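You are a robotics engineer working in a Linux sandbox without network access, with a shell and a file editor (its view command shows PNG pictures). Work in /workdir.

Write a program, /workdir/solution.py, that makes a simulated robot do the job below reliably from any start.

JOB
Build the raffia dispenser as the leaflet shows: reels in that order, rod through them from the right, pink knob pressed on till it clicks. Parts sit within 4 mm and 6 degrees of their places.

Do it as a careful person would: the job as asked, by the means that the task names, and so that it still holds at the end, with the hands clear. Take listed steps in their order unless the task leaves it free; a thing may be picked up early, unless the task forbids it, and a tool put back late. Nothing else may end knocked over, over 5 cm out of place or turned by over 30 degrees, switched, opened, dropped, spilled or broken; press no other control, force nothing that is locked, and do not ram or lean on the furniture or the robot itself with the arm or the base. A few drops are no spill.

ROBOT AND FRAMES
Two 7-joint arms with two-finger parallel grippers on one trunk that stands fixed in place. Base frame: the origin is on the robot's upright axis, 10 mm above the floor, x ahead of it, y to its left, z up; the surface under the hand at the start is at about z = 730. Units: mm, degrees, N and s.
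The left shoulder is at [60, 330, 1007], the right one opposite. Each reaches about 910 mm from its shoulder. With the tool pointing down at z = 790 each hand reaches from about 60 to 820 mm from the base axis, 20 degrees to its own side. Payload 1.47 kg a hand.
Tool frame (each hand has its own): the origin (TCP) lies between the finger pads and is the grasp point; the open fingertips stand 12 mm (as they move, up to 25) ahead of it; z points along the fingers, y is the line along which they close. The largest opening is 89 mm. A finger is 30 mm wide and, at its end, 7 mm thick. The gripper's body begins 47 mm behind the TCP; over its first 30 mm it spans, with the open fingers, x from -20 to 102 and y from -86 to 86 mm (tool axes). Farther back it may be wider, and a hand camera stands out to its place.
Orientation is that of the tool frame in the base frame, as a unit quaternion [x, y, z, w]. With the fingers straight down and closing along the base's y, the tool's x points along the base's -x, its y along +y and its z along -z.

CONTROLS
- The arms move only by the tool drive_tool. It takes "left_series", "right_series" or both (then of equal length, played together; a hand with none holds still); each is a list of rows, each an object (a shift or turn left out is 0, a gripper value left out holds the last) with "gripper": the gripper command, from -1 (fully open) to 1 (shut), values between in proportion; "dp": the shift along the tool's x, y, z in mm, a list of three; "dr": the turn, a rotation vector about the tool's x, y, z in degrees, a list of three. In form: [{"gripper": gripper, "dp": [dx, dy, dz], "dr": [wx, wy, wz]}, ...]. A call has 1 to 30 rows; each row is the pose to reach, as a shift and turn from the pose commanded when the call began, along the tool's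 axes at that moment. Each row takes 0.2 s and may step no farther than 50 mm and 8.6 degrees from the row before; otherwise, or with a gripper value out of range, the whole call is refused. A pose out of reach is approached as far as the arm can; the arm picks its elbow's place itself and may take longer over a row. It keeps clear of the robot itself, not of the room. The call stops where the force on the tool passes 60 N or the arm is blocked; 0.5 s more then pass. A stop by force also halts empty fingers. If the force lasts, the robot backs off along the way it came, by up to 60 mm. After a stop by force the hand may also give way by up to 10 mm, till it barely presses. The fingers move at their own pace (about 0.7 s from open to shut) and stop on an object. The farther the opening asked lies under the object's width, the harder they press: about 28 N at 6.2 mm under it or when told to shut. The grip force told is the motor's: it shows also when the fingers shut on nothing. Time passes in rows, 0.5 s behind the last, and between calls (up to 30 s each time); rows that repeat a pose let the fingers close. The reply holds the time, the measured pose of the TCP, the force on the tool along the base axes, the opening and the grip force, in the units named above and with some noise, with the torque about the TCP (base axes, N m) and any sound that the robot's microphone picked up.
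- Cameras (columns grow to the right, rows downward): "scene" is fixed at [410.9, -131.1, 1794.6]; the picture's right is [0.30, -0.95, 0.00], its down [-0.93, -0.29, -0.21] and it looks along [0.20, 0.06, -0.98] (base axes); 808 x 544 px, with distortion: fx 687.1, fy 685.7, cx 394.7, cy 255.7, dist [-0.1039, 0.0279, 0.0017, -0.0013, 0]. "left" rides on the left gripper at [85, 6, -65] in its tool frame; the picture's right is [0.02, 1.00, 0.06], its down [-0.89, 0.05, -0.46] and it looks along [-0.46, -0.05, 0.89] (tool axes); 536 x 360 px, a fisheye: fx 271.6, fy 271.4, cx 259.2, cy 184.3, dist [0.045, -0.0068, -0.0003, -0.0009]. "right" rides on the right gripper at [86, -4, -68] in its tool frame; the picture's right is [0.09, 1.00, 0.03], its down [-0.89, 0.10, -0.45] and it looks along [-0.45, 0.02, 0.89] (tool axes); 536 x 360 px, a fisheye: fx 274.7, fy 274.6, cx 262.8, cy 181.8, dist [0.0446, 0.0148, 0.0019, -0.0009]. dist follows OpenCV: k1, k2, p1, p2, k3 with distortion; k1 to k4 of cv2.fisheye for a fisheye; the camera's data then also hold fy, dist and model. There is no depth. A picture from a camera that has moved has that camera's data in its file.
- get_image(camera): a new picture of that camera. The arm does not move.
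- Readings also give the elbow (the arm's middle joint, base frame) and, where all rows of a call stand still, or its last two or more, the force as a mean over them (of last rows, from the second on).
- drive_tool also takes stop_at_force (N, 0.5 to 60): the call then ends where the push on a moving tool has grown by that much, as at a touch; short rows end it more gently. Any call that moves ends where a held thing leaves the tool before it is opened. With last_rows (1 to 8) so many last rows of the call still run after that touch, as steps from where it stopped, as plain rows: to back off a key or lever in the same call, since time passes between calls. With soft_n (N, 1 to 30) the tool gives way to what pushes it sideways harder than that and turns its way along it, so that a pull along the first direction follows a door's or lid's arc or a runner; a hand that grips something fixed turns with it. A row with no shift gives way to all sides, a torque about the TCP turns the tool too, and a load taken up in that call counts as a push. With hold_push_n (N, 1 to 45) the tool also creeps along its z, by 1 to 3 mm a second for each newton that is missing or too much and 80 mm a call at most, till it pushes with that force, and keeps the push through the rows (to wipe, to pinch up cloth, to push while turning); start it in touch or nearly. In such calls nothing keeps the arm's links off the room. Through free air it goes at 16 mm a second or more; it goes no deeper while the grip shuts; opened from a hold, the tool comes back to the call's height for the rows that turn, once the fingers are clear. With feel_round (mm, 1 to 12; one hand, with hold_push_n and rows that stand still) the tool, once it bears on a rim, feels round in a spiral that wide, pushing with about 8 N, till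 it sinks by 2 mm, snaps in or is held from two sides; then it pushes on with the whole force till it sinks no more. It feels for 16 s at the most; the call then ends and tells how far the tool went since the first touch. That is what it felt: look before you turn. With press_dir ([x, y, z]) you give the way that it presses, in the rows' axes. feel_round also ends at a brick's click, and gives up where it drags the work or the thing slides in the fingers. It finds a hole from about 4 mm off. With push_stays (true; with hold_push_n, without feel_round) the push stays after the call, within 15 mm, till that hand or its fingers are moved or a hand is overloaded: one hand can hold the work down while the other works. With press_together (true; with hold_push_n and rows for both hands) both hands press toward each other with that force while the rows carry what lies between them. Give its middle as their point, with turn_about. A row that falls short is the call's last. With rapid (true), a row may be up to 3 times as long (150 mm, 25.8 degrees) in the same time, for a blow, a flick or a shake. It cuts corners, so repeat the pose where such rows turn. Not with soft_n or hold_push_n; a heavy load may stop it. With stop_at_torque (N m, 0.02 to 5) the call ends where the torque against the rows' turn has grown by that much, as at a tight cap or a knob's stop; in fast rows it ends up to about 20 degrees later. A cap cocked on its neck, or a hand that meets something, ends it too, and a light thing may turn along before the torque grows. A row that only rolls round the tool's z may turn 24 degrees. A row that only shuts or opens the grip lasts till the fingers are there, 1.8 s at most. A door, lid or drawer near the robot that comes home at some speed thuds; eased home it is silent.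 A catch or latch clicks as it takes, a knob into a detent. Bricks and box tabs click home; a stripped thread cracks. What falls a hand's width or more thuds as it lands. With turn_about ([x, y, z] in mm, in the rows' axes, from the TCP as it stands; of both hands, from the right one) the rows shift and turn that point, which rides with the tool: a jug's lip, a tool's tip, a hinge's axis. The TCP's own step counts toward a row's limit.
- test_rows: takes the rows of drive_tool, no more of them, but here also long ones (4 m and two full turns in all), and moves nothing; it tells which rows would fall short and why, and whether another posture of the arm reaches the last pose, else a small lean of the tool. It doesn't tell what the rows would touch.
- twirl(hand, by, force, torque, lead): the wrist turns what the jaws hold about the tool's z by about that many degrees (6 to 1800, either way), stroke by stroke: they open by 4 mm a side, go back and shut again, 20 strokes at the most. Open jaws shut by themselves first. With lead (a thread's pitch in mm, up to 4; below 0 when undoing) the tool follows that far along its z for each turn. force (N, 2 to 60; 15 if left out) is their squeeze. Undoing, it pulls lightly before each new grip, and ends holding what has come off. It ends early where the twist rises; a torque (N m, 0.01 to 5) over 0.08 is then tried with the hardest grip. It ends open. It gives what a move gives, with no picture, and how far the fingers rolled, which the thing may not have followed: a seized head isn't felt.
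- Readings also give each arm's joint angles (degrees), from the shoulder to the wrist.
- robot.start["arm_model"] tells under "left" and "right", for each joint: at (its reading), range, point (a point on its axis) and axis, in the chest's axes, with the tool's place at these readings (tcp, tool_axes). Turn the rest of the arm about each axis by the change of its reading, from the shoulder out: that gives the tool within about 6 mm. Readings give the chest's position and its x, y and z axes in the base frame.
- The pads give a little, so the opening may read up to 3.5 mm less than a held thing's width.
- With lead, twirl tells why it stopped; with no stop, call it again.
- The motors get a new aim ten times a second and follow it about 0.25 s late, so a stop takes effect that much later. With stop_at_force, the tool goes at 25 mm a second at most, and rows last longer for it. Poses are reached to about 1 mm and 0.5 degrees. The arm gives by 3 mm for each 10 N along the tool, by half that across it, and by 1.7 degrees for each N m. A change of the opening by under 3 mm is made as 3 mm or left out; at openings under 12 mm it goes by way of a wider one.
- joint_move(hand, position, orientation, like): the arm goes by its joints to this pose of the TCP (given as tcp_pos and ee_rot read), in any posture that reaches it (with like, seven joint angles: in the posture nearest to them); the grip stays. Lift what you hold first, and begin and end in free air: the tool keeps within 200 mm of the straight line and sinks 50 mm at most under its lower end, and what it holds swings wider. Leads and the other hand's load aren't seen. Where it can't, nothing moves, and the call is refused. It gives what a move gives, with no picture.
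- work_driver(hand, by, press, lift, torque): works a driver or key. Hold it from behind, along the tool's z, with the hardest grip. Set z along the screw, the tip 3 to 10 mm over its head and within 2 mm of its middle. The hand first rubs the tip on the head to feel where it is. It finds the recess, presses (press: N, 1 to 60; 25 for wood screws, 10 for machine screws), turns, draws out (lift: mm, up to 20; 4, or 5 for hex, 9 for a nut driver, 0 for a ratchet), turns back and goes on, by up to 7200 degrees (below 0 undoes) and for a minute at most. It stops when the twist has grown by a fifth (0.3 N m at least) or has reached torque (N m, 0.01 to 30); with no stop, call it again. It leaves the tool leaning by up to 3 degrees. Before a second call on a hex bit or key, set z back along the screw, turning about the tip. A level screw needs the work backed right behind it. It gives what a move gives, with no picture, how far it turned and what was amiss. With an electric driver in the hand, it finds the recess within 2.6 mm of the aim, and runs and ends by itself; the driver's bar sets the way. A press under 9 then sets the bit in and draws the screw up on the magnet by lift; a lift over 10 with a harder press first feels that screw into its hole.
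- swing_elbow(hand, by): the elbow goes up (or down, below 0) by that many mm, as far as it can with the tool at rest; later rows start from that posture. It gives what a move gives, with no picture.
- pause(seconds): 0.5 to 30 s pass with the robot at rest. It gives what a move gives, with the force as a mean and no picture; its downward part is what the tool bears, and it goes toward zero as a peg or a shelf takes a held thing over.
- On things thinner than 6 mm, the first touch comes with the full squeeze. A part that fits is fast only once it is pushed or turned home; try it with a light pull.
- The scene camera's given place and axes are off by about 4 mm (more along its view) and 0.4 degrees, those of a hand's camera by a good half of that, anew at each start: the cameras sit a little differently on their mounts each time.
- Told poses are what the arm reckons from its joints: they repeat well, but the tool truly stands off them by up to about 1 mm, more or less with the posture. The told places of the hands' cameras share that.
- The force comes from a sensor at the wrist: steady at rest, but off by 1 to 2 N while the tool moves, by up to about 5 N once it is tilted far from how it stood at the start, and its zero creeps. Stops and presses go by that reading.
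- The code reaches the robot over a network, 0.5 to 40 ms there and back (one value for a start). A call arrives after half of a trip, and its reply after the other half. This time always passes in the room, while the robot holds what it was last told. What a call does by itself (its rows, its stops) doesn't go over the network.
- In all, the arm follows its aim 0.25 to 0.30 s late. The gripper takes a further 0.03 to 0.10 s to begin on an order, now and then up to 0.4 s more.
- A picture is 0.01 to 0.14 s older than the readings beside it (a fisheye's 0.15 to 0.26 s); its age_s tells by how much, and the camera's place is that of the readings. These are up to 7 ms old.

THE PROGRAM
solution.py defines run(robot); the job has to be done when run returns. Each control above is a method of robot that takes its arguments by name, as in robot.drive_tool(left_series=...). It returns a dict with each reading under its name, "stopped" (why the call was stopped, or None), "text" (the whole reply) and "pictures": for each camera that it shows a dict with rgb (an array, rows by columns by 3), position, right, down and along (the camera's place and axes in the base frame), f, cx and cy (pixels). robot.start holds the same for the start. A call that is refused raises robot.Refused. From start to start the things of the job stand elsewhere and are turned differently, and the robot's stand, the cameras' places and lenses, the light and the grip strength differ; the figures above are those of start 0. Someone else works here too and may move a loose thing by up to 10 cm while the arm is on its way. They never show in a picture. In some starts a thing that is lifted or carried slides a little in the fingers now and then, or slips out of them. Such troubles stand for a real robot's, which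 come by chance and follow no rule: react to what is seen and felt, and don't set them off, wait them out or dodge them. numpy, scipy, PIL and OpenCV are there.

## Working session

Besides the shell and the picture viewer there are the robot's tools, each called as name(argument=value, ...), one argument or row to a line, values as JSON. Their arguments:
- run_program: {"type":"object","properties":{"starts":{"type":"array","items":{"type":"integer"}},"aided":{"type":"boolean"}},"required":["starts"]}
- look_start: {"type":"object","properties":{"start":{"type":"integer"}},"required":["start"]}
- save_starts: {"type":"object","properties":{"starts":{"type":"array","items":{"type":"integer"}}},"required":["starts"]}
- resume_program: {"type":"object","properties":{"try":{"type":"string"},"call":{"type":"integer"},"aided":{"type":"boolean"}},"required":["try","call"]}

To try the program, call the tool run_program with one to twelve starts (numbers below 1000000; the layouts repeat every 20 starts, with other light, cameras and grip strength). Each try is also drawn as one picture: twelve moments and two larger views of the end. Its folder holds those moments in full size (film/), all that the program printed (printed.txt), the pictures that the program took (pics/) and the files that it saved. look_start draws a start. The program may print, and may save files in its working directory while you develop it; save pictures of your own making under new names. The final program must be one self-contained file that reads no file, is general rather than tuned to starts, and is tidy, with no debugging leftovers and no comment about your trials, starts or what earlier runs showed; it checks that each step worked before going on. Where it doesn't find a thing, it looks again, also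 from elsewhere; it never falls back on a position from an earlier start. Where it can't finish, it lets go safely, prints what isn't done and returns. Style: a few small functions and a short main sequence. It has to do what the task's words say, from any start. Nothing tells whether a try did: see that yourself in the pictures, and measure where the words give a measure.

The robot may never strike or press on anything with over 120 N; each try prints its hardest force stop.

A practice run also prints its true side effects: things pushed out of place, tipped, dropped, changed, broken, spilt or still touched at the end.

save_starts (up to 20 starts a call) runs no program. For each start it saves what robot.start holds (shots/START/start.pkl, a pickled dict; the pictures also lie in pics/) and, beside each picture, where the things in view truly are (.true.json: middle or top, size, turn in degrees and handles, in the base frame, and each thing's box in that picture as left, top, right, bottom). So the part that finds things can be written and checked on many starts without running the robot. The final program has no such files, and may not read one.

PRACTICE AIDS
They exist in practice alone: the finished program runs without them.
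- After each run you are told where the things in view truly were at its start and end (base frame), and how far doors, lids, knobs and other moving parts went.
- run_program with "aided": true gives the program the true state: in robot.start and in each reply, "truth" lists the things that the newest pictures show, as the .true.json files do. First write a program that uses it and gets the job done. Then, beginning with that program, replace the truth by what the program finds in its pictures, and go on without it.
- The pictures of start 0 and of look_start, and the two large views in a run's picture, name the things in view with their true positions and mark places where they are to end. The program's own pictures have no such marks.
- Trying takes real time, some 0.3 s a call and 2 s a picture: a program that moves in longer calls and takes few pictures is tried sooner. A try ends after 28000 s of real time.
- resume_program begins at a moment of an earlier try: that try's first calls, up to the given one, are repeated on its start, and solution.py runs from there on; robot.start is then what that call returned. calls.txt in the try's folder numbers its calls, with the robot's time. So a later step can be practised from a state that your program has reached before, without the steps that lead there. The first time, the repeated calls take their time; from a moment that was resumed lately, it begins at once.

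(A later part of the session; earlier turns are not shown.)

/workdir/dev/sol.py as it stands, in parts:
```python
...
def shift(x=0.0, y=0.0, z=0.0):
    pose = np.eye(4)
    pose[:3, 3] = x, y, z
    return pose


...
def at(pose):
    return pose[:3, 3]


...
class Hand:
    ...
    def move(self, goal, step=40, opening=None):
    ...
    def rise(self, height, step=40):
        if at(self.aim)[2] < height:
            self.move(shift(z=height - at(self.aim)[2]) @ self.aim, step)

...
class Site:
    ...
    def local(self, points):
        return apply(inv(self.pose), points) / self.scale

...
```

run_program(
  starts=[2],
  aided=true,
)

```text
start 2: the program crashed; ended at 48 s after 30 calls; force stops 0; side effects: rr post1 is still touched; reelrack board was pushed out of place; picture: runs/006_start2/film.png
truly, at the start (base frame, mm): dispenser upright middle [526.0, 21.0, 787.0], turned -173.0 degrees; dispenser upright middle [518.0, 93.0, 787.0], turned -173.0 degrees; red raffia reel middle [357.0, 50.0, 776.0], turned -54.0 degrees; yellow raffia reel middle [371.0, -65.0, 776.0], turned -55.0 degrees; green raffia reel middle [344.0, 165.0, 776.0], turned -53.0 degrees; blue raffia reel middle [364.0, -7.0, 776.0], turned -54.0 degrees; purple raffia reel middle [351.0, 108.0, 776.0], turned -53.0 degrees; dispenser rod middle [414.0, -442.0, 766.0], turned -38.0 degrees; end knob middle [377.0, -120.0, 761.0], turned -85.0 degrees; dispenser base middle [505.0, -176.0, 765.0], turned -83.0 degrees; raffia dispenser project board middle [467.0, -180.0, 751.0], turned -83.0 degrees; raffia dispenser leaflet middle [749.0, -176.0, 871.0], turned -80.0 degrees; yellow t-shirt middle [543.0, 389.0, 773.0], its own corners (two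 of the hem, then the upper outer ends) [[486.0, 357.0, 739.0], [531.0, 410.0, 739.0], [649.0, 390.0, 739.0], [572.0, 353.0, 739.0]], the middle of its top edge [561.0, 369.0, 815.0], 17% lying open
truly, at the end (base frame, mm): dispenser upright middle [530.0, -151.0, 751.0], turned -171.0 degrees; dispenser upright middle [517.0, -258.0, 812.0], turned -173.0 degrees; red raffia reel middle [358.0, -65.0, 776.0], turned -175.0 degrees; yellow raffia reel middle [368.0, -181.0, 776.0], turned -175.0 degrees; green raffia reel middle [347.0, 50.0, 776.0], turned -178.0 degrees; blue raffia reel middle [363.0, -123.0, 776.0], turned 5.0 degrees; purple raffia reel middle [352.0, -8.0, 776.0], turned -175.0 degrees; dispenser rod middle [403.0, -559.0, 766.0], turned 5.0 degrees; end knob middle [373.0, -237.0, 761.0], turned -27.0 degrees; dispenser base middle [500.0, -295.0, 764.0], turned -85.0 degrees; raffia dispenser project board middle [462.0, -299.0, 751.0], turned -85.0 degrees; raffia dispenser leaflet middle [749.0, -176.0, 871.0], turned -80.0 degrees; yellow t-shirt middle [543.0, 389.0, 773.0], its own corners (two of the hem, then the upper outer ends) [[486.0, 357.0, 739.0], [531.0, 410.0, 739.0], [649.0, 390.0, 739.0], [572.0, 353.0, 739.0]], the middle of its top edge [561.0, 369.0, 815.0], 17% lying open
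t
  spot upright [-124.2   139.16   32.04] 0.4 [48. 25.]
  spot upright [-145.25 -167.26   32.  ] 0.0 [17. 92.]
  spot upright [ 37.82 190.29  31.98] 0.76 [78. 24.]
  spot upright [ 44.91 275.17  31.92] 0.89 [91. 36.]
  #18 drive t33.9 r [522.8,49.4,885.3] F[0.5,0.2,-0.1] o34.0 g0.1 j[-5,47,63,89,-43,71,-123] 
  #19 pause t35.4 l [319.8,424.2,1059.9] F[0.1,-0.1,0.0] o88.8 g0.0 j[-138,56,144,134,-30,96,-134] r [522.5,48.7,885.0] F[0.2,-0.1,-0.1] o34.0 g0.0 j[-6,47,63,89,-43,71,-123] 
  #20 pic right
close upright [ 45.05 275.37  31.79] [0.   0.   0.14] 0.9
  #21 drive t36.4 r [517.1,93.1,869.9] F[0.5,-0.4,0.3] o34.0 g0.1 j[3,51,59,82,-45,72,-120] 
  #22 drive t37.7 r [517.1,93.4,835.5] F[0.5,0.1,-0.4] o34.0 g0.1 j[4,53,57,84,-46,68,-119] 
  #23 drive t38.9 r [517.0,93.2,824.7] F[0.1,-0.3,0.2] o34.0 g0.0 j[4,54,56,84,-47,67,-118] 
  #24 drive t40.0 r [517.1,93.0,825.6] F[0.3,-0.2,-0.1] o9.6 g27.9 j[4,54,56,84,-47,67,-119] 
  #25 drive t41.4 r [516.9,93.4,843.4] F[0.3,-0.3,-0.4] o9.6 g28.3 j[4,53,57,84,-46,69,-119] 
  #26 pause t42.9 l [319.9,424.1,1059.9] F[0.1,0.1,-0.1] o88.8 g0.1 j[-138,56,144,134,-30,96,-134] r [517.5,93.1,843.2] F[0.2,-0.2,-0.3] o9.6 g27.8 j[4,53,57,83,-46,69,-119] 
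  #27 pic right
held upright [ 2.83 -0.02 -1.43] [0.06 4.49 0.  ] 1.0
held upright [ 1.21  0.13 -0.84] [-0.06 -0.04  0.  ] 0.88
  #28 drive t44.0 r [517.6,93.2,872.8] F[0.2,-0.4,-0.6] o9.6 g28.3 j[3,52,60,82,-45,73,-120] 
  #29 drive t47.7 r [515.4,-258.7,872.3] F[0.1,-0.3,0.0] o9.9 g27.9 j[-68,33,84,125,-40,58,-149] 
  #30 drive t48.5 r [516.9,-257.0,858.6] F[-3.3,-2.9,22.5] o9.9 g27.4 j[-65,34,80,125,-42,57,-147] 
Traceback (most recent call last):
  File "solution.py", line 8, in run
    R,L,site=sol.run(robot)
             ~~~~~~~^^^^^^^
  File "/workdir/dev/sol.py", line 605, in run
    set_upright(right, site, side)
    ~~~~~~~~~~~^^^^^^^^^^^^^^^^^^^
  File "/workdir/dev/sol.py", line 546, in set_upright
    view = hand.look_from(shift(z=24) @ target @ grip)
  File "/workdir/dev/sol.py", line 347, in look_from
    self.move(goal, opening=opening)
    ~~~~~~~~~^^^^^^^^^^^^^^^^^^^^^^^
  File "/workdir/dev/sol.py", line 392, in move
    raise Failure("the %s hand did not get where it should" % self.side)
sol.Failure: the right hand did not get where it should
```

```bash
cd /workdir && cat dev/sol.py
```

```text
"""Builds the raffia dispenser: uprights, reels in the leaflet's order, rod, knob."""
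from collections import namedtuple

import cv2
import numpy as np
from numpy.linalg import inv, norm
from scipy.spatial.transform import Rotation

X, Y, Z = np.eye(3)
SLOT_Y, BAY_PITCH, AXIS_HEIGHT, PLATE_THICKNESS = 86.1, 30.6, 31.5, 15.4


class Failure(Exception):
    pass


Fit = namedtuple("Fit", "pose scale support")


def shift(x=0.0, y=0.0, z=0.0):
    pose = np.eye(4)
    pose[:3, 3] = x, y, z
    return pose


def turn(degrees):
    pose = np.eye(4)
    pose[:3, :3] = Rotation.from_rotvec(degrees, degrees=True).as_matrix()
    return pose


def angles(pose):
    return Rotation.from_matrix(pose[:3, :3]).as_rotvec(degrees=True)


def at(pose):
    return pose[:3, 3]


def apply(pose, points):
    return np.asarray(points) @ pose[:3, :3].T + at(pose)


def unit(vectors):
    return vectors / (norm(vectors, axis=-1, keepdims=True) + 1e-12)


def grid(reach, step, *axes):
    steps = np.arange(-reach, reach + step / 2, step)
    return np.stack(np.meshgrid(*[steps] * len(axes)), -1).reshape(-1, len(axes)) @ np.array(axes)


# ---- outlines

def line(start, end, count):
    start, way = np.array(start, float), np.subtract(end, start)
    return np.c_[start + np.outer(np.arange(count) + 0.5, way) / count, np.tile(unit(way), (count, 1))]


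def circle(y, radius, count):
    angle = (np.arange(count) + 0.5) * 2 * np.pi / count
    cos, sin = np.cos(angle), np.sin(angle)
    return np.c_[radius * cos, np.full(count, y), radius * sin, -sin, np.zeros(count), cos]


def rim(eye, y, radius, count, face=0):
    edges = circle(y, radius, count)
    if face * (eye[1] - y) > 0.1 * norm(eye):
        return edges
    return edges[edges[:, [0, 2]] @ eye[[0, 2]] > radius ** 2]


def flanks(eye, start, end, radius, count):
    spread = np.arccos(min(radius / np.hypot(eye[0], eye[2]), 1))
    sides = np.arctan2(eye[2], eye[0]) + np.array([-spread, spread])
    return [line((x, start, z), (x, end, z), count) for x, z in radius * np.c_[np.cos(sides), np.sin(sides)]]


def finger_outline(eye):
    edges = []
    for side, tip, back, outer in (-1, 11.45, -14.9, 51.8), (1, 10.35, -13.3, 52.5):
        pad = side * 44.4
        edges += [line((-12, pad, tip), (10, pad, tip), 12), line((back, pad, -16), (back, pad, 8), 12),
                  line((15, side * 47.6, 11.15), (15, side * 50.6, 11.15), 4),
                  line((15, side * outer, -3), (15, side * outer, 9), 8)]
    return edges


def base_outline(eye):
    edges = []
    for side in -1, 1:
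        edges += [line((side * 45, -101, 0), (side * 45, 101, 0), 36),
                  line((-39, side * 107.5, 0), (39, side * 107.5, 0), 20)]
        if side * eye[0] > 75:
            edges.append(line((side * 45, -101, -PLATE_THICKNESS), (side * 45, 101, -PLATE_THICKNESS), 16))
    return edges


def bare_base_outline(eye):
    edges = base_outline(eye)
    for side in -1, 1:
        if side * eye[0] > 42:
            edges += [line((side * x, -76, z), (side * x, 76, z), 16) for x, z in ((25.9, 0), (26.1, 14.2), (22.1, 14.3))]
        if side * eye[1] > 70:
            middle = side * SLOT_Y
            edges += [line((-13, y, 0), (13, y, 0), 10) for y in (middle - 5.3, middle + 5.3)]
            edges += [line((x, middle - 4, 0), (x, middle + 4, 0), 4) for x in (-14.3, 14.3)]
    return edges


def upright_outline(eye):
    edges, crown = [], np.array([0, 0, 7.4, 0, 0, 0])
    for side in -1, 1:
        y, facing = side * 5, side * eye[1] - 5 > 0.1 * norm(eye)
        arch = rim(eye - crown[:3], y, 23.7, 40, side)
        edges.append(arch[arch[:, 2] > 0] + crown)
        edges += [line((x, y, -30), (x, y, 6), 10) for x in (-23.7, 23.7) if facing or eye[0] / x > 1]
        if facing:
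            edges += [circle(y, 5.65, 14), line((-23, y, -AXIS_HEIGHT), (23, y, -AXIS_HEIGHT), 8)]
        if side * eye[0] > 24:
            edges.append(line((side * 23.7, -4, -AXIS_HEIGHT), (side * 23.7, 4, -AXIS_HEIGHT), 4))
    return edges + [flank + crown for flank in flanks(eye - crown[:3], -4, 4, 23.7, 4) if flank[0, 2] > 0]


def reel_outline(eye):
    return [rim(eye, side * 13.05, 26.85, 48, side) for side in (-1, 1)] + flanks(eye, -10, 10, 25.3, 8)


def rod_outline(eye):
    return (flanks(eye, -82, 104, 5, 50) + flanks(eye, -108, -89, 10.8, 6)
            + [rim(eye, -87.2, 10.8, 24, 1), rim(eye, -110.3, 9.8, 16, -1), rim(eye, 110.3, 2.5, 8, 1)])


def knob_outline(eye):
    edges = flanks(eye, -9, 11, 10.9, 8) + [rim(eye, 11.75, 10.9, 24, 1), rim(eye, -10.75, 10.2, 24, -1)]
    if eye[1] - 12 > 0.3 * norm(eye):
        edges.append(circle(10.7, 5.2, 12))
    return edges


# ---- seeing

def camera_pose(picture):
    pose = shift(*picture["position"])
    pose[:3, :3] = Rotation.from_matrix(np.array([picture[k] for k in ("right", "down", "along")]).T).as_matrix()
    return pose


def fingertip(opening):
    return np.sqrt(55 ** 2 - (opening / 2 - 9) ** 2) - 30.3


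class View:
    def __init__(self, picture, camera, tool, opening):
        self.camera, self.tool, self.opening = camera, tool, opening
        self.focal = np.array([picture["f"], picture["fy"]])
        self.centre = np.array([picture["cx"], picture["cy"]])
        self.distortion = np.array(picture["dist"], float)
        self.rgb = np.asarray(picture["rgb"], np.float32)
        smooth = cv2.GaussianBlur(np.log(self.rgb + 30), (0, 0), 1.3)
        self.slopes = np.gradient(smooth, axis=1), np.gradient(smooth, axis=0)

    def pixels(self, points):
        local = apply(inv(self.camera), points)
        angle = np.arctan2(norm(local[..., :2], axis=-1), local[..., 2])
        bent = angle * np.polyval(np.r_[self.distortion[::-1], 1], angle ** 2)
        return unit(local[..., :2]) * bent[..., None] * self.focal + self.centre

    def ground(self, pixels, height):
        bent = ((np.reshape(pixels, (-1, 1, 2)) - self.centre) / self.focal)
        flat = cv2.fisheye.undistortPoints(bent, np.eye(3), self.distortion)[:, 0]
        rays = np.c_[flat, np.ones(len(flat))] @ self.camera[:3, :3].T
        return at(self.camera) + rays * (height - at(self.camera)[2]) / np.minimum(rays[:, 2:], -1e-3)

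    def shows(self, points):
        pixels = self.pixels(points)
        clear = ((pixels > 5) & (pixels < np.array(self.rgb.shape[1::-1]) - 6)).all(-1)
        clear &= norm((pixels - self.centre) / self.focal, axis=-1) < 1.03
        eye = apply(inv(self.tool), at(self.camera))
        ways = apply(inv(self.tool), points) - eye + 1e-9
        pad, tip = self.opening / 2, fingertip(self.opening)
        for side in -1, 1:
            for box in ([(-15, side * pad, -99), (15, side * (pad + 9), tip)],
                        [(-18, side * max(pad - 4, 0), -99), (18, side * 90, tip - 38)]):
                cuts = (np.array(box) - eye) / ways[..., None, :]
                clear &= cuts.min(-2).max(-1) > np.minimum(cuts.max(-2).min(-1), 1)
        return clear


def sample(image, pixels, method=cv2.INTER_LINEAR):
    return cv2.remap(image, pixels.astype(np.float32), None, method, borderMode=cv2.BORDER_REPLICATE)


def trace(view, outline, pose, scale):
    edges = np.vstack(outline(apply(inv(pose), at(view.camera)) / scale))
    if outline is not finger_outline:
        edges = edges[view.shows(apply(pose, edges[:, :3] * scale))]
    points = edges[:, :3] * scale
    along = unit(view.pixels(apply(pose, points + 0.1 * edges[:, 3:])) - view.pixels(apply(pose, points)))
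    return points, along @ [[0, 1], [-1, 0]]


def search(view, outline, poses, shifts, scale):
    found = []
    for pose in poses:
        points, across = trace(view, outline, pose, scale)
        if len(points) < 12:
            continue
        pixels = view.pixels(apply(pose, points) + shifts[:, None])
        slope = sum(sample(view.slopes[i], pixels) * across[:, i, None] for i in (0, 1))
        scores = np.tanh(norm(slope, axis=-1) / 0.08).sum(1) / (len(points) + 10)
        found.append((scores.max(), shift(*shifts[scores.argmax()]) @ pose))
    return sorted(found, key=lambda entry: -entry[0])


def nearest_edges(view, pixels, across, span):
    steps = np.arange(-span - 1, span + 1.1, 0.5)
    lines = pixels[:, None] + across[:, None] * steps[:, None]
    along = (across @ [[0, 1], [-1, 0]])[:, None]
    profile = np.mean([sample(view.rgb, lines + k * along, cv2.INTER_CUBIC) for k in range(-2, 3)], 0)
    slope = norm(profile[:, 3:] - profile[:, :-3], axis=2) / 1.5
    best = slope.argmax(1)
    inner = np.clip(best, 1, slope.shape[1] - 2)
    before, peak, after = (slope[np.arange(len(best)), inner + k] for k in (-1, 0, 1))
    offset = steps[inner] + 0.75 + 0.25 * (before - after) / (before - 2 * peak + after - 1e-6)
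    return np.where((best == inner) & (peak > 2.5), offset, np.nan)


def edge_rates(view, pose, points, across):
    """How fast each edge point crosses the picture as the part shifts, turns, grows or the camera swivels."""
    tool = inv(pose) @ view.tool
    motions = [X, Y, Z] + [np.cross(np.radians(axis), points) for axis in (X, Y, Z)] + [points / 100]
    motions += [np.cross(points - at(tool), np.radians(axis)) for axis in tool[:3, :3].T]
    pixels = view.pixels(apply(pose, points))
    return np.transpose([((view.pixels(apply(pose, points + motion / 10)) - pixels) * across).sum(1) * 10
                         for motion in motions])


def refine(views, outline, pose, scale, freedom, spans=(4, 3, 2, 2)):
    """freedom: expected error along and about the part's axes (mm, degrees), in size (per cent), in camera aim."""
    freedom = np.r_[freedom, np.zeros(10 - len(freedom))]
    total, support = np.zeros(10), 0.0
    for span in spans:
        rates, offsets = [], []
        for view in views:
            points, across = trace(view, outline, pose, scale)
            if len(points) >= 12:
                rates.append(edge_rates(view, pose, points, across))
                offsets.append(nearest_edges(view, view.pixels(apply(pose, points)), across, span))
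        if not rates:
            return Fit(pose, scale, 0.0)
        offsets = np.concatenate(offsets)
        found = np.isfinite(offsets)
        rates, offsets, step = np.vstack(rates)[found] * freedom, offsets[found], np.zeros(10)
        for width in np.geomspace(span, span / 5, 8):
            weighted = rates.T / (1 + ((offsets - rates @ step) / width) ** 2)
            step = np.linalg.solve(weighted @ rates + np.eye(10), weighted @ offsets - total)
        support = (abs(offsets - rates @ step) < 0.9).sum() / len(found)
        total, step = total + step, step * freedom
        pose, scale = pose @ shift(*step[:3]) @ turn(step[3:6]), scale * (1 + step[6] / 100)
        for view in views:
            view.camera = view.tool @ turn(step[7:]) @ inv(view.tool) @ view.camera
    return Fit(pose, scale, support)


def match(view, outline, poses, shifts, scale, freedom):
    fits = [refine([view], outline, pose, scale, freedom) for _, pose in search(view, outline, poses, shifts, scale)[:3]]
    return max(fits, key=lambda fit: fit.support, default=Fit(poses[0], scale, 0.0))


def tints(view, reference):
    """Hue (degrees) and strength of each pixel's colour against a reference colour."""
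    red, green, blue = np.moveaxis(np.log((cv2.GaussianBlur(view.rgb, (0, 0), 1) + 5) / (reference + 5)), 2, 0)
    colour = red - (green + blue) / 2 + 0.866j * (green - blue)
    return np.angle(colour, deg=True), abs(colour)


def patches(view, reference, colour, least=25):
    hue, strength = tints(view, reference)
    low, high, weakest = colour
    mask = ((hue - low) % 360 < high - low) & (strength > weakest) & (view.rgb.max(2) > 25)
    count, labels, stats, _ = cv2.connectedComponentsWithStats(mask.astype(np.uint8))
    return [np.argwhere(labels == i)[:, ::-1] for i in range(1, count) if stats[i, cv2.CC_STAT_AREA] >= least]


COLOURS = {"red": (-10, 16, 0.7), "yellow": (43, 65, 0.7), "green": (80, 140, 0.3), "blue": (190, 240, 0.3),
           "purple": (-90, -48, 0.3), "pink": (-40, -3, 0.25), "wood": (22, 46, 0.37), "brown": (5, 42, 0.25)}


def spot_base(view):
    """Rough pose of the base: a brown patch of its size."""
    table = grid(150, 10, X, 2 * Y) + (at(view.tool)[0] + 50, at(view.tool)[1], 750)
    colours = sample(view.rgb, view.pixels(table[view.shows(table)])[None])[0]
    blueness = (colours[:, 2] + 5) / (colours[:, 0] + 5)
    board = np.median(colours[blueness >= np.percentile(blueness, 75)], 0)
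    found = []
    for patch in patches(view, board, COLOURS["brown"], 800):
        (x, y), sides, angle = cv2.minAreaRect(view.ground(patch, 762)[:, :2].astype(np.float32))
        if 180 < max(sides) < 260 and 70 < min(sides) < 135:
            yaw = (angle + (0 if sides[0] > sides[1] else 90)) % 180 - 90
            poses = [shift(x, y, 762) @ turn((yaw + off) * Z) for off in range(-6, 7, 2)]
            for scale in np.arange(0.86, 1.08, 0.03):
                found += [(*hit, scale) for hit in search(view, bare_base_outline, poses, grid(21, 1.5, X, Y), scale)[:1]]
    if found:
        _, pose, scale = max(found, key=lambda entry: entry[0])
        pose, scale, support = refine([view], bare_base_outline, pose, scale, (9, 9, 0, 0, 0, 3, 5))
        if support > 0.5:
            return pose, scale, board


# ---- moving

DOWN = turn(180 * Y)


def facing(yaw, lean=0.0, side=0.0):
    return turn(side * X) @ turn(-lean * Y) @ turn(yaw * Z) @ DOWN


class Hand:
    def __init__(self, robot, side):
        self.robot, self.side = robot, side
        self.outward = 1 if side == "left" else -1
        self.note(robot.start)
        self.aim = self.pose
        self.mount = self.told_mount = inv(self.pose) @ camera_pose(robot.start["pictures"][side])
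        self.shoulder = np.add(robot.start["chest position"], robot.start["arm_model"][side]["point"][0])

    def note(self, reply):
        self.pose = shift(*reply[self.side + "_tcp_pos"])
        self.pose[:3, :3] = Rotation.from_quat(reply[self.side + "_ee_rot"]).as_matrix()
        self.opening = reply[self.side + "_opening"]
        self.force = np.array(reply[self.side + "_force"])
        self.joints = reply[self.side + "_joint angles"]
        return reply

    def view(self, picture):
        tool = camera_pose(picture) @ inv(self.told_mount)
        tool[:3, 3] = at(self.pose)
        return View(picture, tool @ self.mount, tool, self.opening)

    def look(self):
        self.note(self.robot.pause(seconds=1))
        return self.view(self.robot.get_image(camera=self.side)["pictures"][self.side])

    def look_from(self, goal, opening=None):
        self.move(goal, opening=opening)
        return self.look()

    def calibrate(self, view):
        fit = match(view, finger_outline, [view.tool], grid(10, 1, X, Y, Z), 1, (3, 3, 3))
        if fit.support > 0.75:
            self.mount = inv(fit.pose) @ view.camera
            view.camera = view.tool @ self.mount
        return fit.support > 0.75

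    def stretch(self, pose):
        way = apply(inv(pose), self.shoulder) + 247 * Z
        return np.hypot(norm(way[:2]) - 76, way[2])

    def heading(self, pose):
        """The tool's yaw, counted within the turn that the wrist can make at that place."""
        way = at(pose) - self.shoulder
        middle = np.degrees(np.arctan2(way[1], way[0])) + 150 * self.outward
        yaw = np.degrees(np.arctan2(-pose[1, 0] - pose[0, 1], pose[1, 1] - pose[0, 0]))
        return (yaw - middle + 180) % 360 - 180 + middle

    def rows(self, goal, step):
        way = inv(self.aim) @ goal
        count = min(int(max(norm(at(way)) / step, norm(angles(way)) / 8)) + 1, 30)
        return [{"dp": (at(way) * part).tolist(), "dr": (angles(way) * part).tolist()}
                for part in np.arange(1, count + 1) / count]

    def drive(self, goal, step=40, opening=None, **options):
        rows = self.rows(goal, step)
        if opening is not None:
            rows[0]["gripper"] = 1 - 2 * opening / 89
        reply = self.note(self.robot.drive_tool(**{self.side + "_series": rows}, **options))
        self.aim = self.pose if "commanded pose" in reply["text"] else goal
        if "left the tool" in (reply["stopped"] or ""):
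            raise Failure("the part slipped out of the fingers")
        return reply

    def move(self, goal, step=40, opening=None):
        swing = self.heading(goal) - self.heading(self.aim)
        if abs(swing) > 140:
            self.drive(shift(*(at(self.aim) + at(goal)) / 2) @ turn(swing / 2 * Z) @ turn(angles(self.aim)), step, opening)
        reply = self.drive(goal, step, opening)
        miss = inv(goal) @ self.pose
        if reply["stopped"] or norm(at(miss)) > 4 or norm(angles(miss)) > 2:
            self.aim = self.pose
            raise Failure("the %s hand did not get where it should" % self.side)
        self.aim = goal @ shift(*at(miss) / 3) @ turn(angles(miss) / 3)

    def grip(self, opening):
        self.drive(self.aim, opening=opening)

    def unfold(self, goal):
        first, second, third, *rest = self.joints
        like = [first - 180, -second, third + 180, *rest] if second < 0 else self.joints
        self.note(self.robot.joint_move(hand=self.side, position=at(goal).tolist(),
                                        orientation=Rotation.from_matrix(goal[:3, :3]).as_quat().tolist(), like=like))
        self.aim = goal

    def rise(self, height, step=40):
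        if at(self.aim)[2] < height:
            self.move(shift(z=height - at(self.aim)[2]) @ self.aim, step)

    def feel(self, goal, force, step=3):
        """Goes toward the goal till something resists; gives the distance left."""
        way = unit(at(goal) - at(self.aim))
        self.drive(shift(*3 * way) @ goal, step, stop_at_force=force)
        return (at(goal) - at(self.pose)) @ way


# ---- the job

Part = namedtuple("Part", "name colour outline length width heights")
UPRIGHT = Part("upright", "wood", upright_outline, 70, 10, (32,))
ROD = Part("rod", "wood", rod_outline, 221, 22, (4.7,))
KNOB = Part("knob", "pink", knob_outline, 26, 22, (-0.8,))
REEL = Part("reel", None, reel_outline, 52, 54, (14.3,))
STATIONS = [(-30, 170, 0), (-70, -230, -20), (-30, 0, 0), (-120, 250, 0), (-120, -100, -10)]


class Site:
    """The base's pose and the kit's size."""

    def __init__(self, hand, views, sightings):
        rays = [(at(pose) - at(view.camera)) / scale for view, (pose, scale, _) in zip(views, sightings)]
        system = np.vstack([np.c_[np.eye(3), -ray] for ray in rays])
        *middle, self.scale = np.linalg.lstsq(system, np.concatenate([at(view.camera) for view in views]), rcond=None)[0]
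        pose, _, self.board = sightings[-1]
        self.pose = shift(*middle) @ turn(angles(pose))
        views = views + [hand.look_from(self.place(30, y, 95) @ facing(0)) for y in (-85, 85)]
        self.pose, self.scale, support = refine(views, bare_base_outline, self.pose, self.scale,
                                                (5, 5, 5, 0, 0, 2, 3, 0.3, 0.3, 0.3), (7, 5, 3, 2, 2))
        hand.mount = inv(views[0].tool) @ views[0].camera
        print("site", at(self.pose), angles(self.pose), self.scale, support)

    def place(self, x, y, z):
        return self.pose @ shift(*np.multiply((x, y, z), self.scale))

    def height(self, z):
        return at(self.pose)[2] + z * self.scale

    def local(self, points):
        return apply(inv(self.pose), points) / self.scale

    def board_colour(self, view):
        points = apply(self.place(-40, 0, -PLATE_THICKNESS), grid(130, 5, X, 2.9 * Y))
        return np.median(sample(view.rgb, view.pixels(points[view.shows(points)])[None])[0], 0)

    def follow(self, view, outline=base_outline):
        fit = match(view, outline, [self.pose], grid(8, 1, X, Y), self.scale, (2, 2, 0, 0, 0, 0.2))
        print("follow", at(inv(self.pose) @ fit.pose), angles(inv(self.pose) @ fit.pose), fit.support)
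        if fit.support > 0.45:
            self.pose = fit.pose


def spot(view, site, part):
    fits = []
    for patch in patches(view, site.board_colour(view), COLOURS[part.colour]):
        (x, y), sides, _ = cv2.minAreaRect(view.ground(patch, site.height(part.heights[0]))[:, :2].astype(np.float32))
        ahead, left, _ = site.local((x, y, 0))
        if not 0.55 < max(sides) / part.length < 1.7 or ahead > 125 or abs(ahead) < 55 and abs(left) < 125:
            continue
        poses = [shift(x, y, site.height(z)) @ turn(angles(site.pose) + yaw * Z) for z in part.heights for yaw in (0, 180)]
        fits.append(match(view, part.outline, poses, grid(24, 1.5, X, Y), site.scale, (3, 3, 0.5, 0, 0, 3)))
        print("  spot", part.name, site.local(at(fits[-1].pose)), round(fits[-1].support, 2), np.round(sides))
    return [fit.pose for fit in sorted(fits, key=lambda fit: -fit.support) if fit.support > 0.4]


def squared(site, part, pose):
    flipped = part.name in ("upright", "reel") and pose[:3, 1] @ site.pose[:3, 1] < 0
    return pose @ turn(180 * Z) if flipped else pose


def grips(site, part):
    """Poses of the tool in the part's frame, the most upright first."""
    s = site.scale
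    if part.name == "upright":
        return [shift(z=19 * s) @ facing(0, lean) @ shift(z=-15) for lean in range(0, 33, 4)]
    if part.name == "reel":
        return [shift(y=-1.5) @ facing(-90, tilt / 2, tilt) @ shift(z=-13.5) for tilt in range(0, 22, 3)]
    if part.name == "rod":
        return [shift(y=-87.2 * s - 17) @ facing(-90, lean) @ shift(z=-17) for lean in range(0, 21, 4)]
    return [shift(y=12 * s - 17) @ facing(-90, 0, tilt) @ shift(z=-20) for tilt in range(0, 31, 5)]


def choose_grip(hand, site, part, poses):
    def strain(grip):
        return max(625, *[hand.stretch(shift(z=60) @ pose @ grip) for pose in poses])
    return min(grips(site, part), key=strain)


def find(hand, site, part, target):
    for x, y, yaw in STATIONS:
        hand.rise(site.height(130))
        view = hand.look_from(site.place(x, y, 190) @ facing(yaw), 89)
        for pose in spot(view, site, part)[:2]:
            pose = squared(site, part, pose)
            grip = choose_grip(hand, site, part, [pose, target])
            aside = {"upright": (0, -45, 60), "reel": (0, -25, 65), "rod": (0, 95, 100), "knob": (0, -10, 70)}[part.name]
            close = hand.look_from(pose @ shift(*aside) @ grip, part.width + 24)
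            fit = match(close, part.outline, [pose], grid(12, 1, X, Y), site.scale, (3, 3, 1, 0, 0, 3))
            print("close", part.name, site.local(at(fit.pose)), angles(inv(site.pose) @ fit.pose), round(fit.support, 2))
            if fit.support > 0.45:
                return fit.pose, grip
    raise Failure("the %s is nowhere to be seen" % part.name)


def held_pose(hand, site, part, grip, view):
    """The tool's pose in the part's frame, as the picture shows it."""
    pads = view.tool @ shift(z=fingertip(hand.opening) - 9)
    poses = [pads @ turn(tilt * Y) @ inv(pads) @ view.tool @ inv(grip) for tilt in range(-15, 16, 3)]
    freedom = (3, 0.3, 3, 0.3, 3, 0.3) if part.name == "upright" else (0.5, 3, 3, 3, 0, 0.5)
    fit = match(view, part.outline, poses, grid(6, 1, view.tool[:3, 0], view.tool[:3, 2]), site.scale, freedom)
    plain = refine([view], part.outline, view.tool @ inv(grip), site.scale, freedom)
    for f in fit, plain:
        d = grip @ inv(view.tool) @ f.pose
        print("held", part.name, at(d), angles(d), round(f.support, 2))
    if plain.support > fit.support - 0.05:
        fit = plain
    return inv(fit.pose) @ view.tool


def pick(hand, site, part, target):
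    pose, grip = find(hand, site, part, target)
    hand.move(shift(z=45) @ pose @ grip)
    hand.move(shift(z=10) @ pose @ grip, 15)
    hand.drive(pose @ grip, 4, stop_at_force=8)
    hand.grip(0)
    if abs(hand.opening - part.width * site.scale) > 3.5:
        raise Failure("the fingers missed the " + part.name)
    hand.rise(at(hand.aim)[2] + 18, 6)
    held_pose(hand, site, part, grip, hand.look())
    return grip


def set_upright(hand, site, side):
    target = site.place(0, side * SLOT_Y, AXIS_HEIGHT)
    grip = pick(hand, site, UPRIGHT, target)
    hand.rise(at(target @ grip)[2] + 48, 20)
    hand.move(shift(z=48) @ target @ grip, 25)
    view = hand.look_from(shift(z=24) @ target @ grip)
    site.follow(view)
    held_pose(hand, site, UPRIGHT, grip, view)
    goal = site.place(0, side * SLOT_Y, AXIS_HEIGHT) @ grip
    hand.move(shift(z=17) @ goal, 5)
    print("left to go", hand.feel(goal, 12))
    hand.grip(30)
    hand.rise(site.height(125))


def set_reel(hand, site, colour, bay):
    part = REEL._replace(colour=colour)
    target = site.place(0, (2 - bay) * BAY_PITCH, AXIS_HEIGHT)
    grip = pick(hand, site, part, target)
    hand.rise(at(target @ grip)[2] + 66, 20)
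    hand.move(shift(z=66) @ target @ grip, 25)
    view = hand.look()
    site.follow(view)
    grip = held_pose(hand, site, part, grip, view)
    goal = site.place(0, (2 - bay) * BAY_PITCH, AXIS_HEIGHT) @ grip
    hand.move(shift(z=60) @ goal, 5)
    print("left to go", hand.feel(goal, 7, 4))
    hand.grip(66)
    hand.rise(site.height(125))


def thread_rod(hand, site):
    target = site.place(0, 87.2 - SLOT_Y - 5, AXIS_HEIGHT)
    before = target @ shift(y=-215 * site.scale)
    grip = pick(hand, site, ROD, before)
    hand.rise(at(target @ grip)[2] + 5, 10)
    hand.move(shift(z=5) @ before @ grip, 20)
    view = hand.look()
    held_pose(hand, site, ROD, grip, view)
    hand.move(target @ shift(y=-203 * site.scale) @ grip, 5)
    for y in -170, -85, 0:
        left = hand.feel(target @ shift(y=y * site.scale) @ grip, 7, 4)
        print("left to go", left)
        if left > 3:
            raise Failure("rod stuck")
    hand.grip(45)
    hand.rise(site.height(125))


def survey(robot):
    right, left = Hand(robot, "right"), Hand(robot, "left")
    first = right.view(robot.start["pictures"]["right"])
    right.calibrate(first)
    left.calibrate(left.view(robot.start["pictures"]["left"]))
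    rough = spot_base(first)[0]
    left.unfold(shift(320, at(rough)[1] + 600, 1060) @ facing(30))
    right.unfold(rough @ shift(0, 0, 230) @ facing(0, 15))
    views = [right.look(), right.look_from(rough @ shift(10, 0, 110) @ facing(0))]
    return right, left, Site(right, views, [spot_base(view) for view in views])


def run(robot):
    right, left, site = survey(robot)
    for side in -1, 1:
        set_upright(right, site, side)
    for bay, colour in enumerate(["red", "yellow", "green", "blue", "purple"]):
        set_reel(right, site, colour, bay)
    thread_rod(right, site)
    return right, left, site
```

```bash
cd /workdir && cat solution.py && cat dev/wrap.py && cat dev/rl.py && ls runs
```

```text
import sys,pickle; sys.path.insert(0,'/workdir/dev')
import sol
from sol import *
from wrap import Log
def run(robot):
    robot=Log(robot)
    try:
        R,L,site=sol.run(robot)
        R.look_from(site.place(10,0,120)@facing(0),89)
        R.look_from(site.place(10,130,110)@facing(0))
        R.look_from(site.place(10,-130,110)@facing(0))
        pickle.dump((R.mount,R.told_mount,L.mount,L.told_mount,site),open('state.pkl','wb'))
    finally: robot.save()
import numpy as np, pickle, time
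np.set_printoptions(precision=2,suppress=True,linewidth=200)
KNOWN=('clock','left_','right_','chest','left joints','right joints','taken')
class Log:
    def __init__(s,robot):
        s._r=robot; s.start=robot.start; s.Refused=robot.Refused; s.n=0; s.log=[('start',{},robot.start)]; s.last=robot.start
    def __getattr__(s,name):
        f=getattr(s._r,name)
        def g(**k):
            try: r=f(**k)
            except s.Refused as e:
                print('  REFUSED',name,e); s.log.append((name,k,str(e))); raise
            s.n+=1; s.log.append((name,k,r)); s.last=r
            if name=='get_image': print(f'  #{s.n} pic {k["camera"]}'); return r
            hs=[h for h in('left','right') if h+'_series' in k or k.get('hand')==h or name=='pause']
            ex=' | '.join(l for l in r['text'].split('\n') if not l.startswith(KNOWN))
            print(f'  #{s.n} {name[:5]} t{r.get("clock")}',*[f"{h[0]} {r[h+'_tcp_pos']} F{r[h+'_force']} o{r[h+'_opening']} g{r[h+'_gripper_force']} j{[round(v) for v in r[h+'_joint angles']]}".replace(', ',',') for h in hs if h+'_force' in r],ex)
            return r
        return g
    def save(s): pickle.dump(s.log,open('log.pkl','wb'))
from sol import *; import pickle,types,glob,sys; from ortho import sheet
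np.set_printoptions(precision=2,suppress=True,linewidth=200)
class Run:
    def __init__(s,n):
        s.dir=glob.glob('/workdir/runs/%03d_*'%n)[0]; s.log=[l for l in pickle.load(open(s.dir+'/log.pkl','rb')) if not isinstance(l[2],str)]; st=s.log[0][2]; s.h={}
        for side in('left','right'):
            h=s.h[side]=Hand(types.SimpleNamespace(start=st),side); h.calibrate(h.view(st['pictures'][side]))
    def view(s,i,side=None):
        side=side or s.log[i][1].get('camera','right'); h=s.h[side]
        for l in s.log[:i+1]:
            if side+'_tcp_pos' in l[2]: h.note(l[2])
        return h.view(s.log[i][2]['pictures'][side])
    def pics(s): return [i for i,l in enumerate(s.log) if l[0]=='get_image']
def show(v,outline,pose,scale,k=3,pad=25,g=.7,txt=''):
    pts,ac=trace(v,outline,pose,scale); uv=v.pixels(apply(pose,pts)); h,w=v.rgb.shape[:2]
    if len(pts)<2: return v.rgb.astype(np.uint8)
    x0,y0=np.clip(uv.min(0)-pad,0,[w-20,h-20]).astype(int); x1,y1=np.clip(uv.max(0)+pad,20,[w,h]).astype(int)
    im=cv2.resize((255*(v.rgb[y0:y1,x0:x1]/255.)**g).astype(np.uint8),None,fx=k,fy=k,interpolation=cv2.INTER_CUBIC)
    d=nearest_edges(v,uv,ac,2)
    for u,e in zip(uv,d): cv2.circle(im,tuple(np.round(((u-[x0,y0]+.5)*k-.5)*16).astype(int)),16,(0,255,0) if abs(e)<.7 else (255,0,0),-1,cv2.LINE_AA,4)
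    cv2.putText(im,txt,(3,14),0,.5,(255,255,0))
    return im
002_start2
003_start2
004_start2
005_start2
006_start2
```

```bash
cd /workdir && grep -v " pause " runs/006_start2/printed.txt | cut -c1-220 | head -80; ls start0/pics shots/0 shots/0/pics
```

```text
  #1 joint t7.3 l [319.9,423.8,1059.9] F[0.1,0.1,0.0] o88.8 g0.1 j[-138,56,144,134,-30,96,-134] 
  #2 joint t11.8 r [503.8,-175.6,991.9] F[0.3,0.2,-0.4] o88.8 g0.0 j[-81,34,113,126,-44,61,-135] 
  #4 pic right
  #5 drive t15.5 r [513.0,-174.7,872.6] F[0.0,0.0,-0.2] o88.8 g0.1 j[-53,35,80,120,-41,60,-138] 
  #7 pic right
  #8 drive t23.4 r [543.0,-253.8,853.4] F[0.1,-0.1,0.3] o88.8 g0.0 j[-59,38,76,119,-45,59,-147] 
  #10 pic right
  #11 drive t26.5 r [523.5,-91.3,853.3] F[0.4,-0.3,-0.1] o88.8 g0.1 j[-32,40,69,111,-44,61,-130] 
  #13 pic right
site [ 504.92 -175.75  761.24] [0.   0.   6.62] 0.9648288328760484 0.8241758241758241
  #14 drive t29.7 r [523.2,-91.6,886.3] F[0.3,-0.1,-0.2] o88.8 g0.1 j[-35,38,73,110,-40,64,-132] 
  #15 drive t31.0 r [457.1,-16.5,944.4] F[0.2,0.2,0.2] o88.8 g0.0 j[-31,32,82,109,-34,70,-124] 
  #17 pic right
  spot upright [-124.2   139.16   32.04] 0.4 [48. 25.]
  spot upright [-145.25 -167.26   32.  ] 0.0 [17. 92.]
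  spot upright [ 37.82 190.29  31.98] 0.76 [78. 24.]
  spot upright [ 44.91 275.17  31.92] 0.89 [91. 36.]
  #18 drive t33.9 r [522.8,49.4,885.3] F[0.5,0.2,-0.1] o34.0 g0.1 j[-5,47,63,89,-43,71,-123] 
  #20 pic right
close upright [ 45.05 275.37  31.79] [0.   0.   0.14] 0.9
  #21 drive t36.4 r [517.1,93.1,869.9] F[0.5,-0.4,0.3] o34.0 g0.1 j[3,51,59,82,-45,72,-120] 
  #22 drive t37.7 r [517.1,93.4,835.5] F[0.5,0.1,-0.4] o34.0 g0.1 j[4,53,57,84,-46,68,-119] 
  #23 drive t38.9 r [517.0,93.2,824.7] F[0.1,-0.3,0.2] o34.0 g0.0 j[4,54,56,84,-47,67,-118] 
  #24 drive t40.0 r [517.1,93.0,825.6] F[0.3,-0.2,-0.1] o9.6 g27.9 j[4,54,56,84,-47,67,-119] 
  #25 drive t41.4 r [516.9,93.4,843.4] F[0.3,-0.3,-0.4] o9.6 g28.3 j[4,53,57,84,-46,69,-119] 
  #27 pic right
held upright [ 2.83 -0.02 -1.43] [0.06 4.49 0.  ] 1.0
held upright [ 1.21  0.13 -0.84] [-0.06 -0.04  0.  ] 0.88
  #28 drive t44.0 r [517.6,93.2,872.8] F[0.2,-0.4,-0.6] o9.6 g28.3 j[3,52,60,82,-45,73,-120] 
  #29 drive t47.7 r [515.4,-258.7,872.3] F[0.1,-0.3,0.0] o9.9 g27.9 j[-68,33,84,125,-40,58,-149] 
  #30 drive t48.5 r [516.9,-257.0,858.6] F[-3.3,-2.9,22.5] o9.9 g27.4 j[-65,34,80,125,-42,57,-147] 
Traceback (most recent call last):
  File "solution.py", line 8, in run
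    R,L,site=sol.run(robot)
             ~~~~~~~^^^^^^^
  File "/workdir/dev/sol.py", line 605, in run
    set_upright(right, site, side)
    ~~~~~~~~~~~^^^^^^^^^^^^^^^^^^^
  File "/workdir/dev/sol.py", line 546, in set_upright
    view = hand.look_from(shift(z=24) @ target @ grip)
  File "/workdir/dev/sol.py", line 347, in look_from
    self.move(goal, opening=opening)
    ~~~~~~~~~^^^^^^^^^^^^^^^^^^^^^^^
  File "/workdir/dev/sol.py", line 392, in move
    raise Failure("the %s hand did not get where it should" % self.side)
sol.Failure: the right hand did not get where it should
shots/0:
pics
start.pkl

shots/0/pics:
000_left.json
000_left.png
000_left.true.json
000_right.json
000_right.png
000_right.true.json
000_scene.json
000_scene.png
000_scene.true.json

start0/pics:
000_left.json
000_left.png
000_right.json
000_right.png
000_scene.json
000_scene.png
```

View /workdir/start0/pics/000_scene.png

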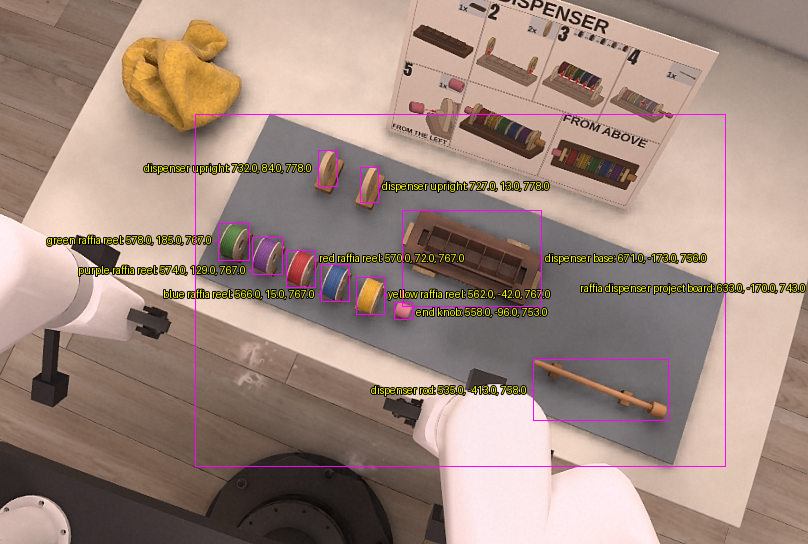

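```bash
cd /workdir && python3 - <<'E'
import re
s=open('dev/sol.py').read()
s=s.replace('''    return [fit.pose for fit in sorted(fits, key=lambda fit: -fit.support) if fit.support > 0.4]''','''    return sorted([fit.pose for fit in fits if fit.support > 0.5], key=lambda pose: norm(site.local(at(pose))))''')
s=s.replace('''    hand.rise(at(target @ grip)[2] + 48, 20)
    hand.move(shift(z=48) @ target @ grip, 25)
''','''    hand.rise(at(target @ grip)[2] + 88, 20)
    hand.move(shift(z=88) @ target @ grip, 25)
''')
s=s.replace("at(target @ grip)[2] + 66","at(target @ grip)[2] + 70").replace("shift(z=66) @ target","shift(z=70) @ target")
open('dev/sol.py','w').write(s)
s=open('dev/wrap.py').read()
s=s.replace("        hs=[h","        if name=='pause' and 'heard' not in r['text'] and 'sound' not in r['text']: return r\n        hs=[h")
open('dev/wrap.py','w').write(s)
E
```

```text
(no output)
```

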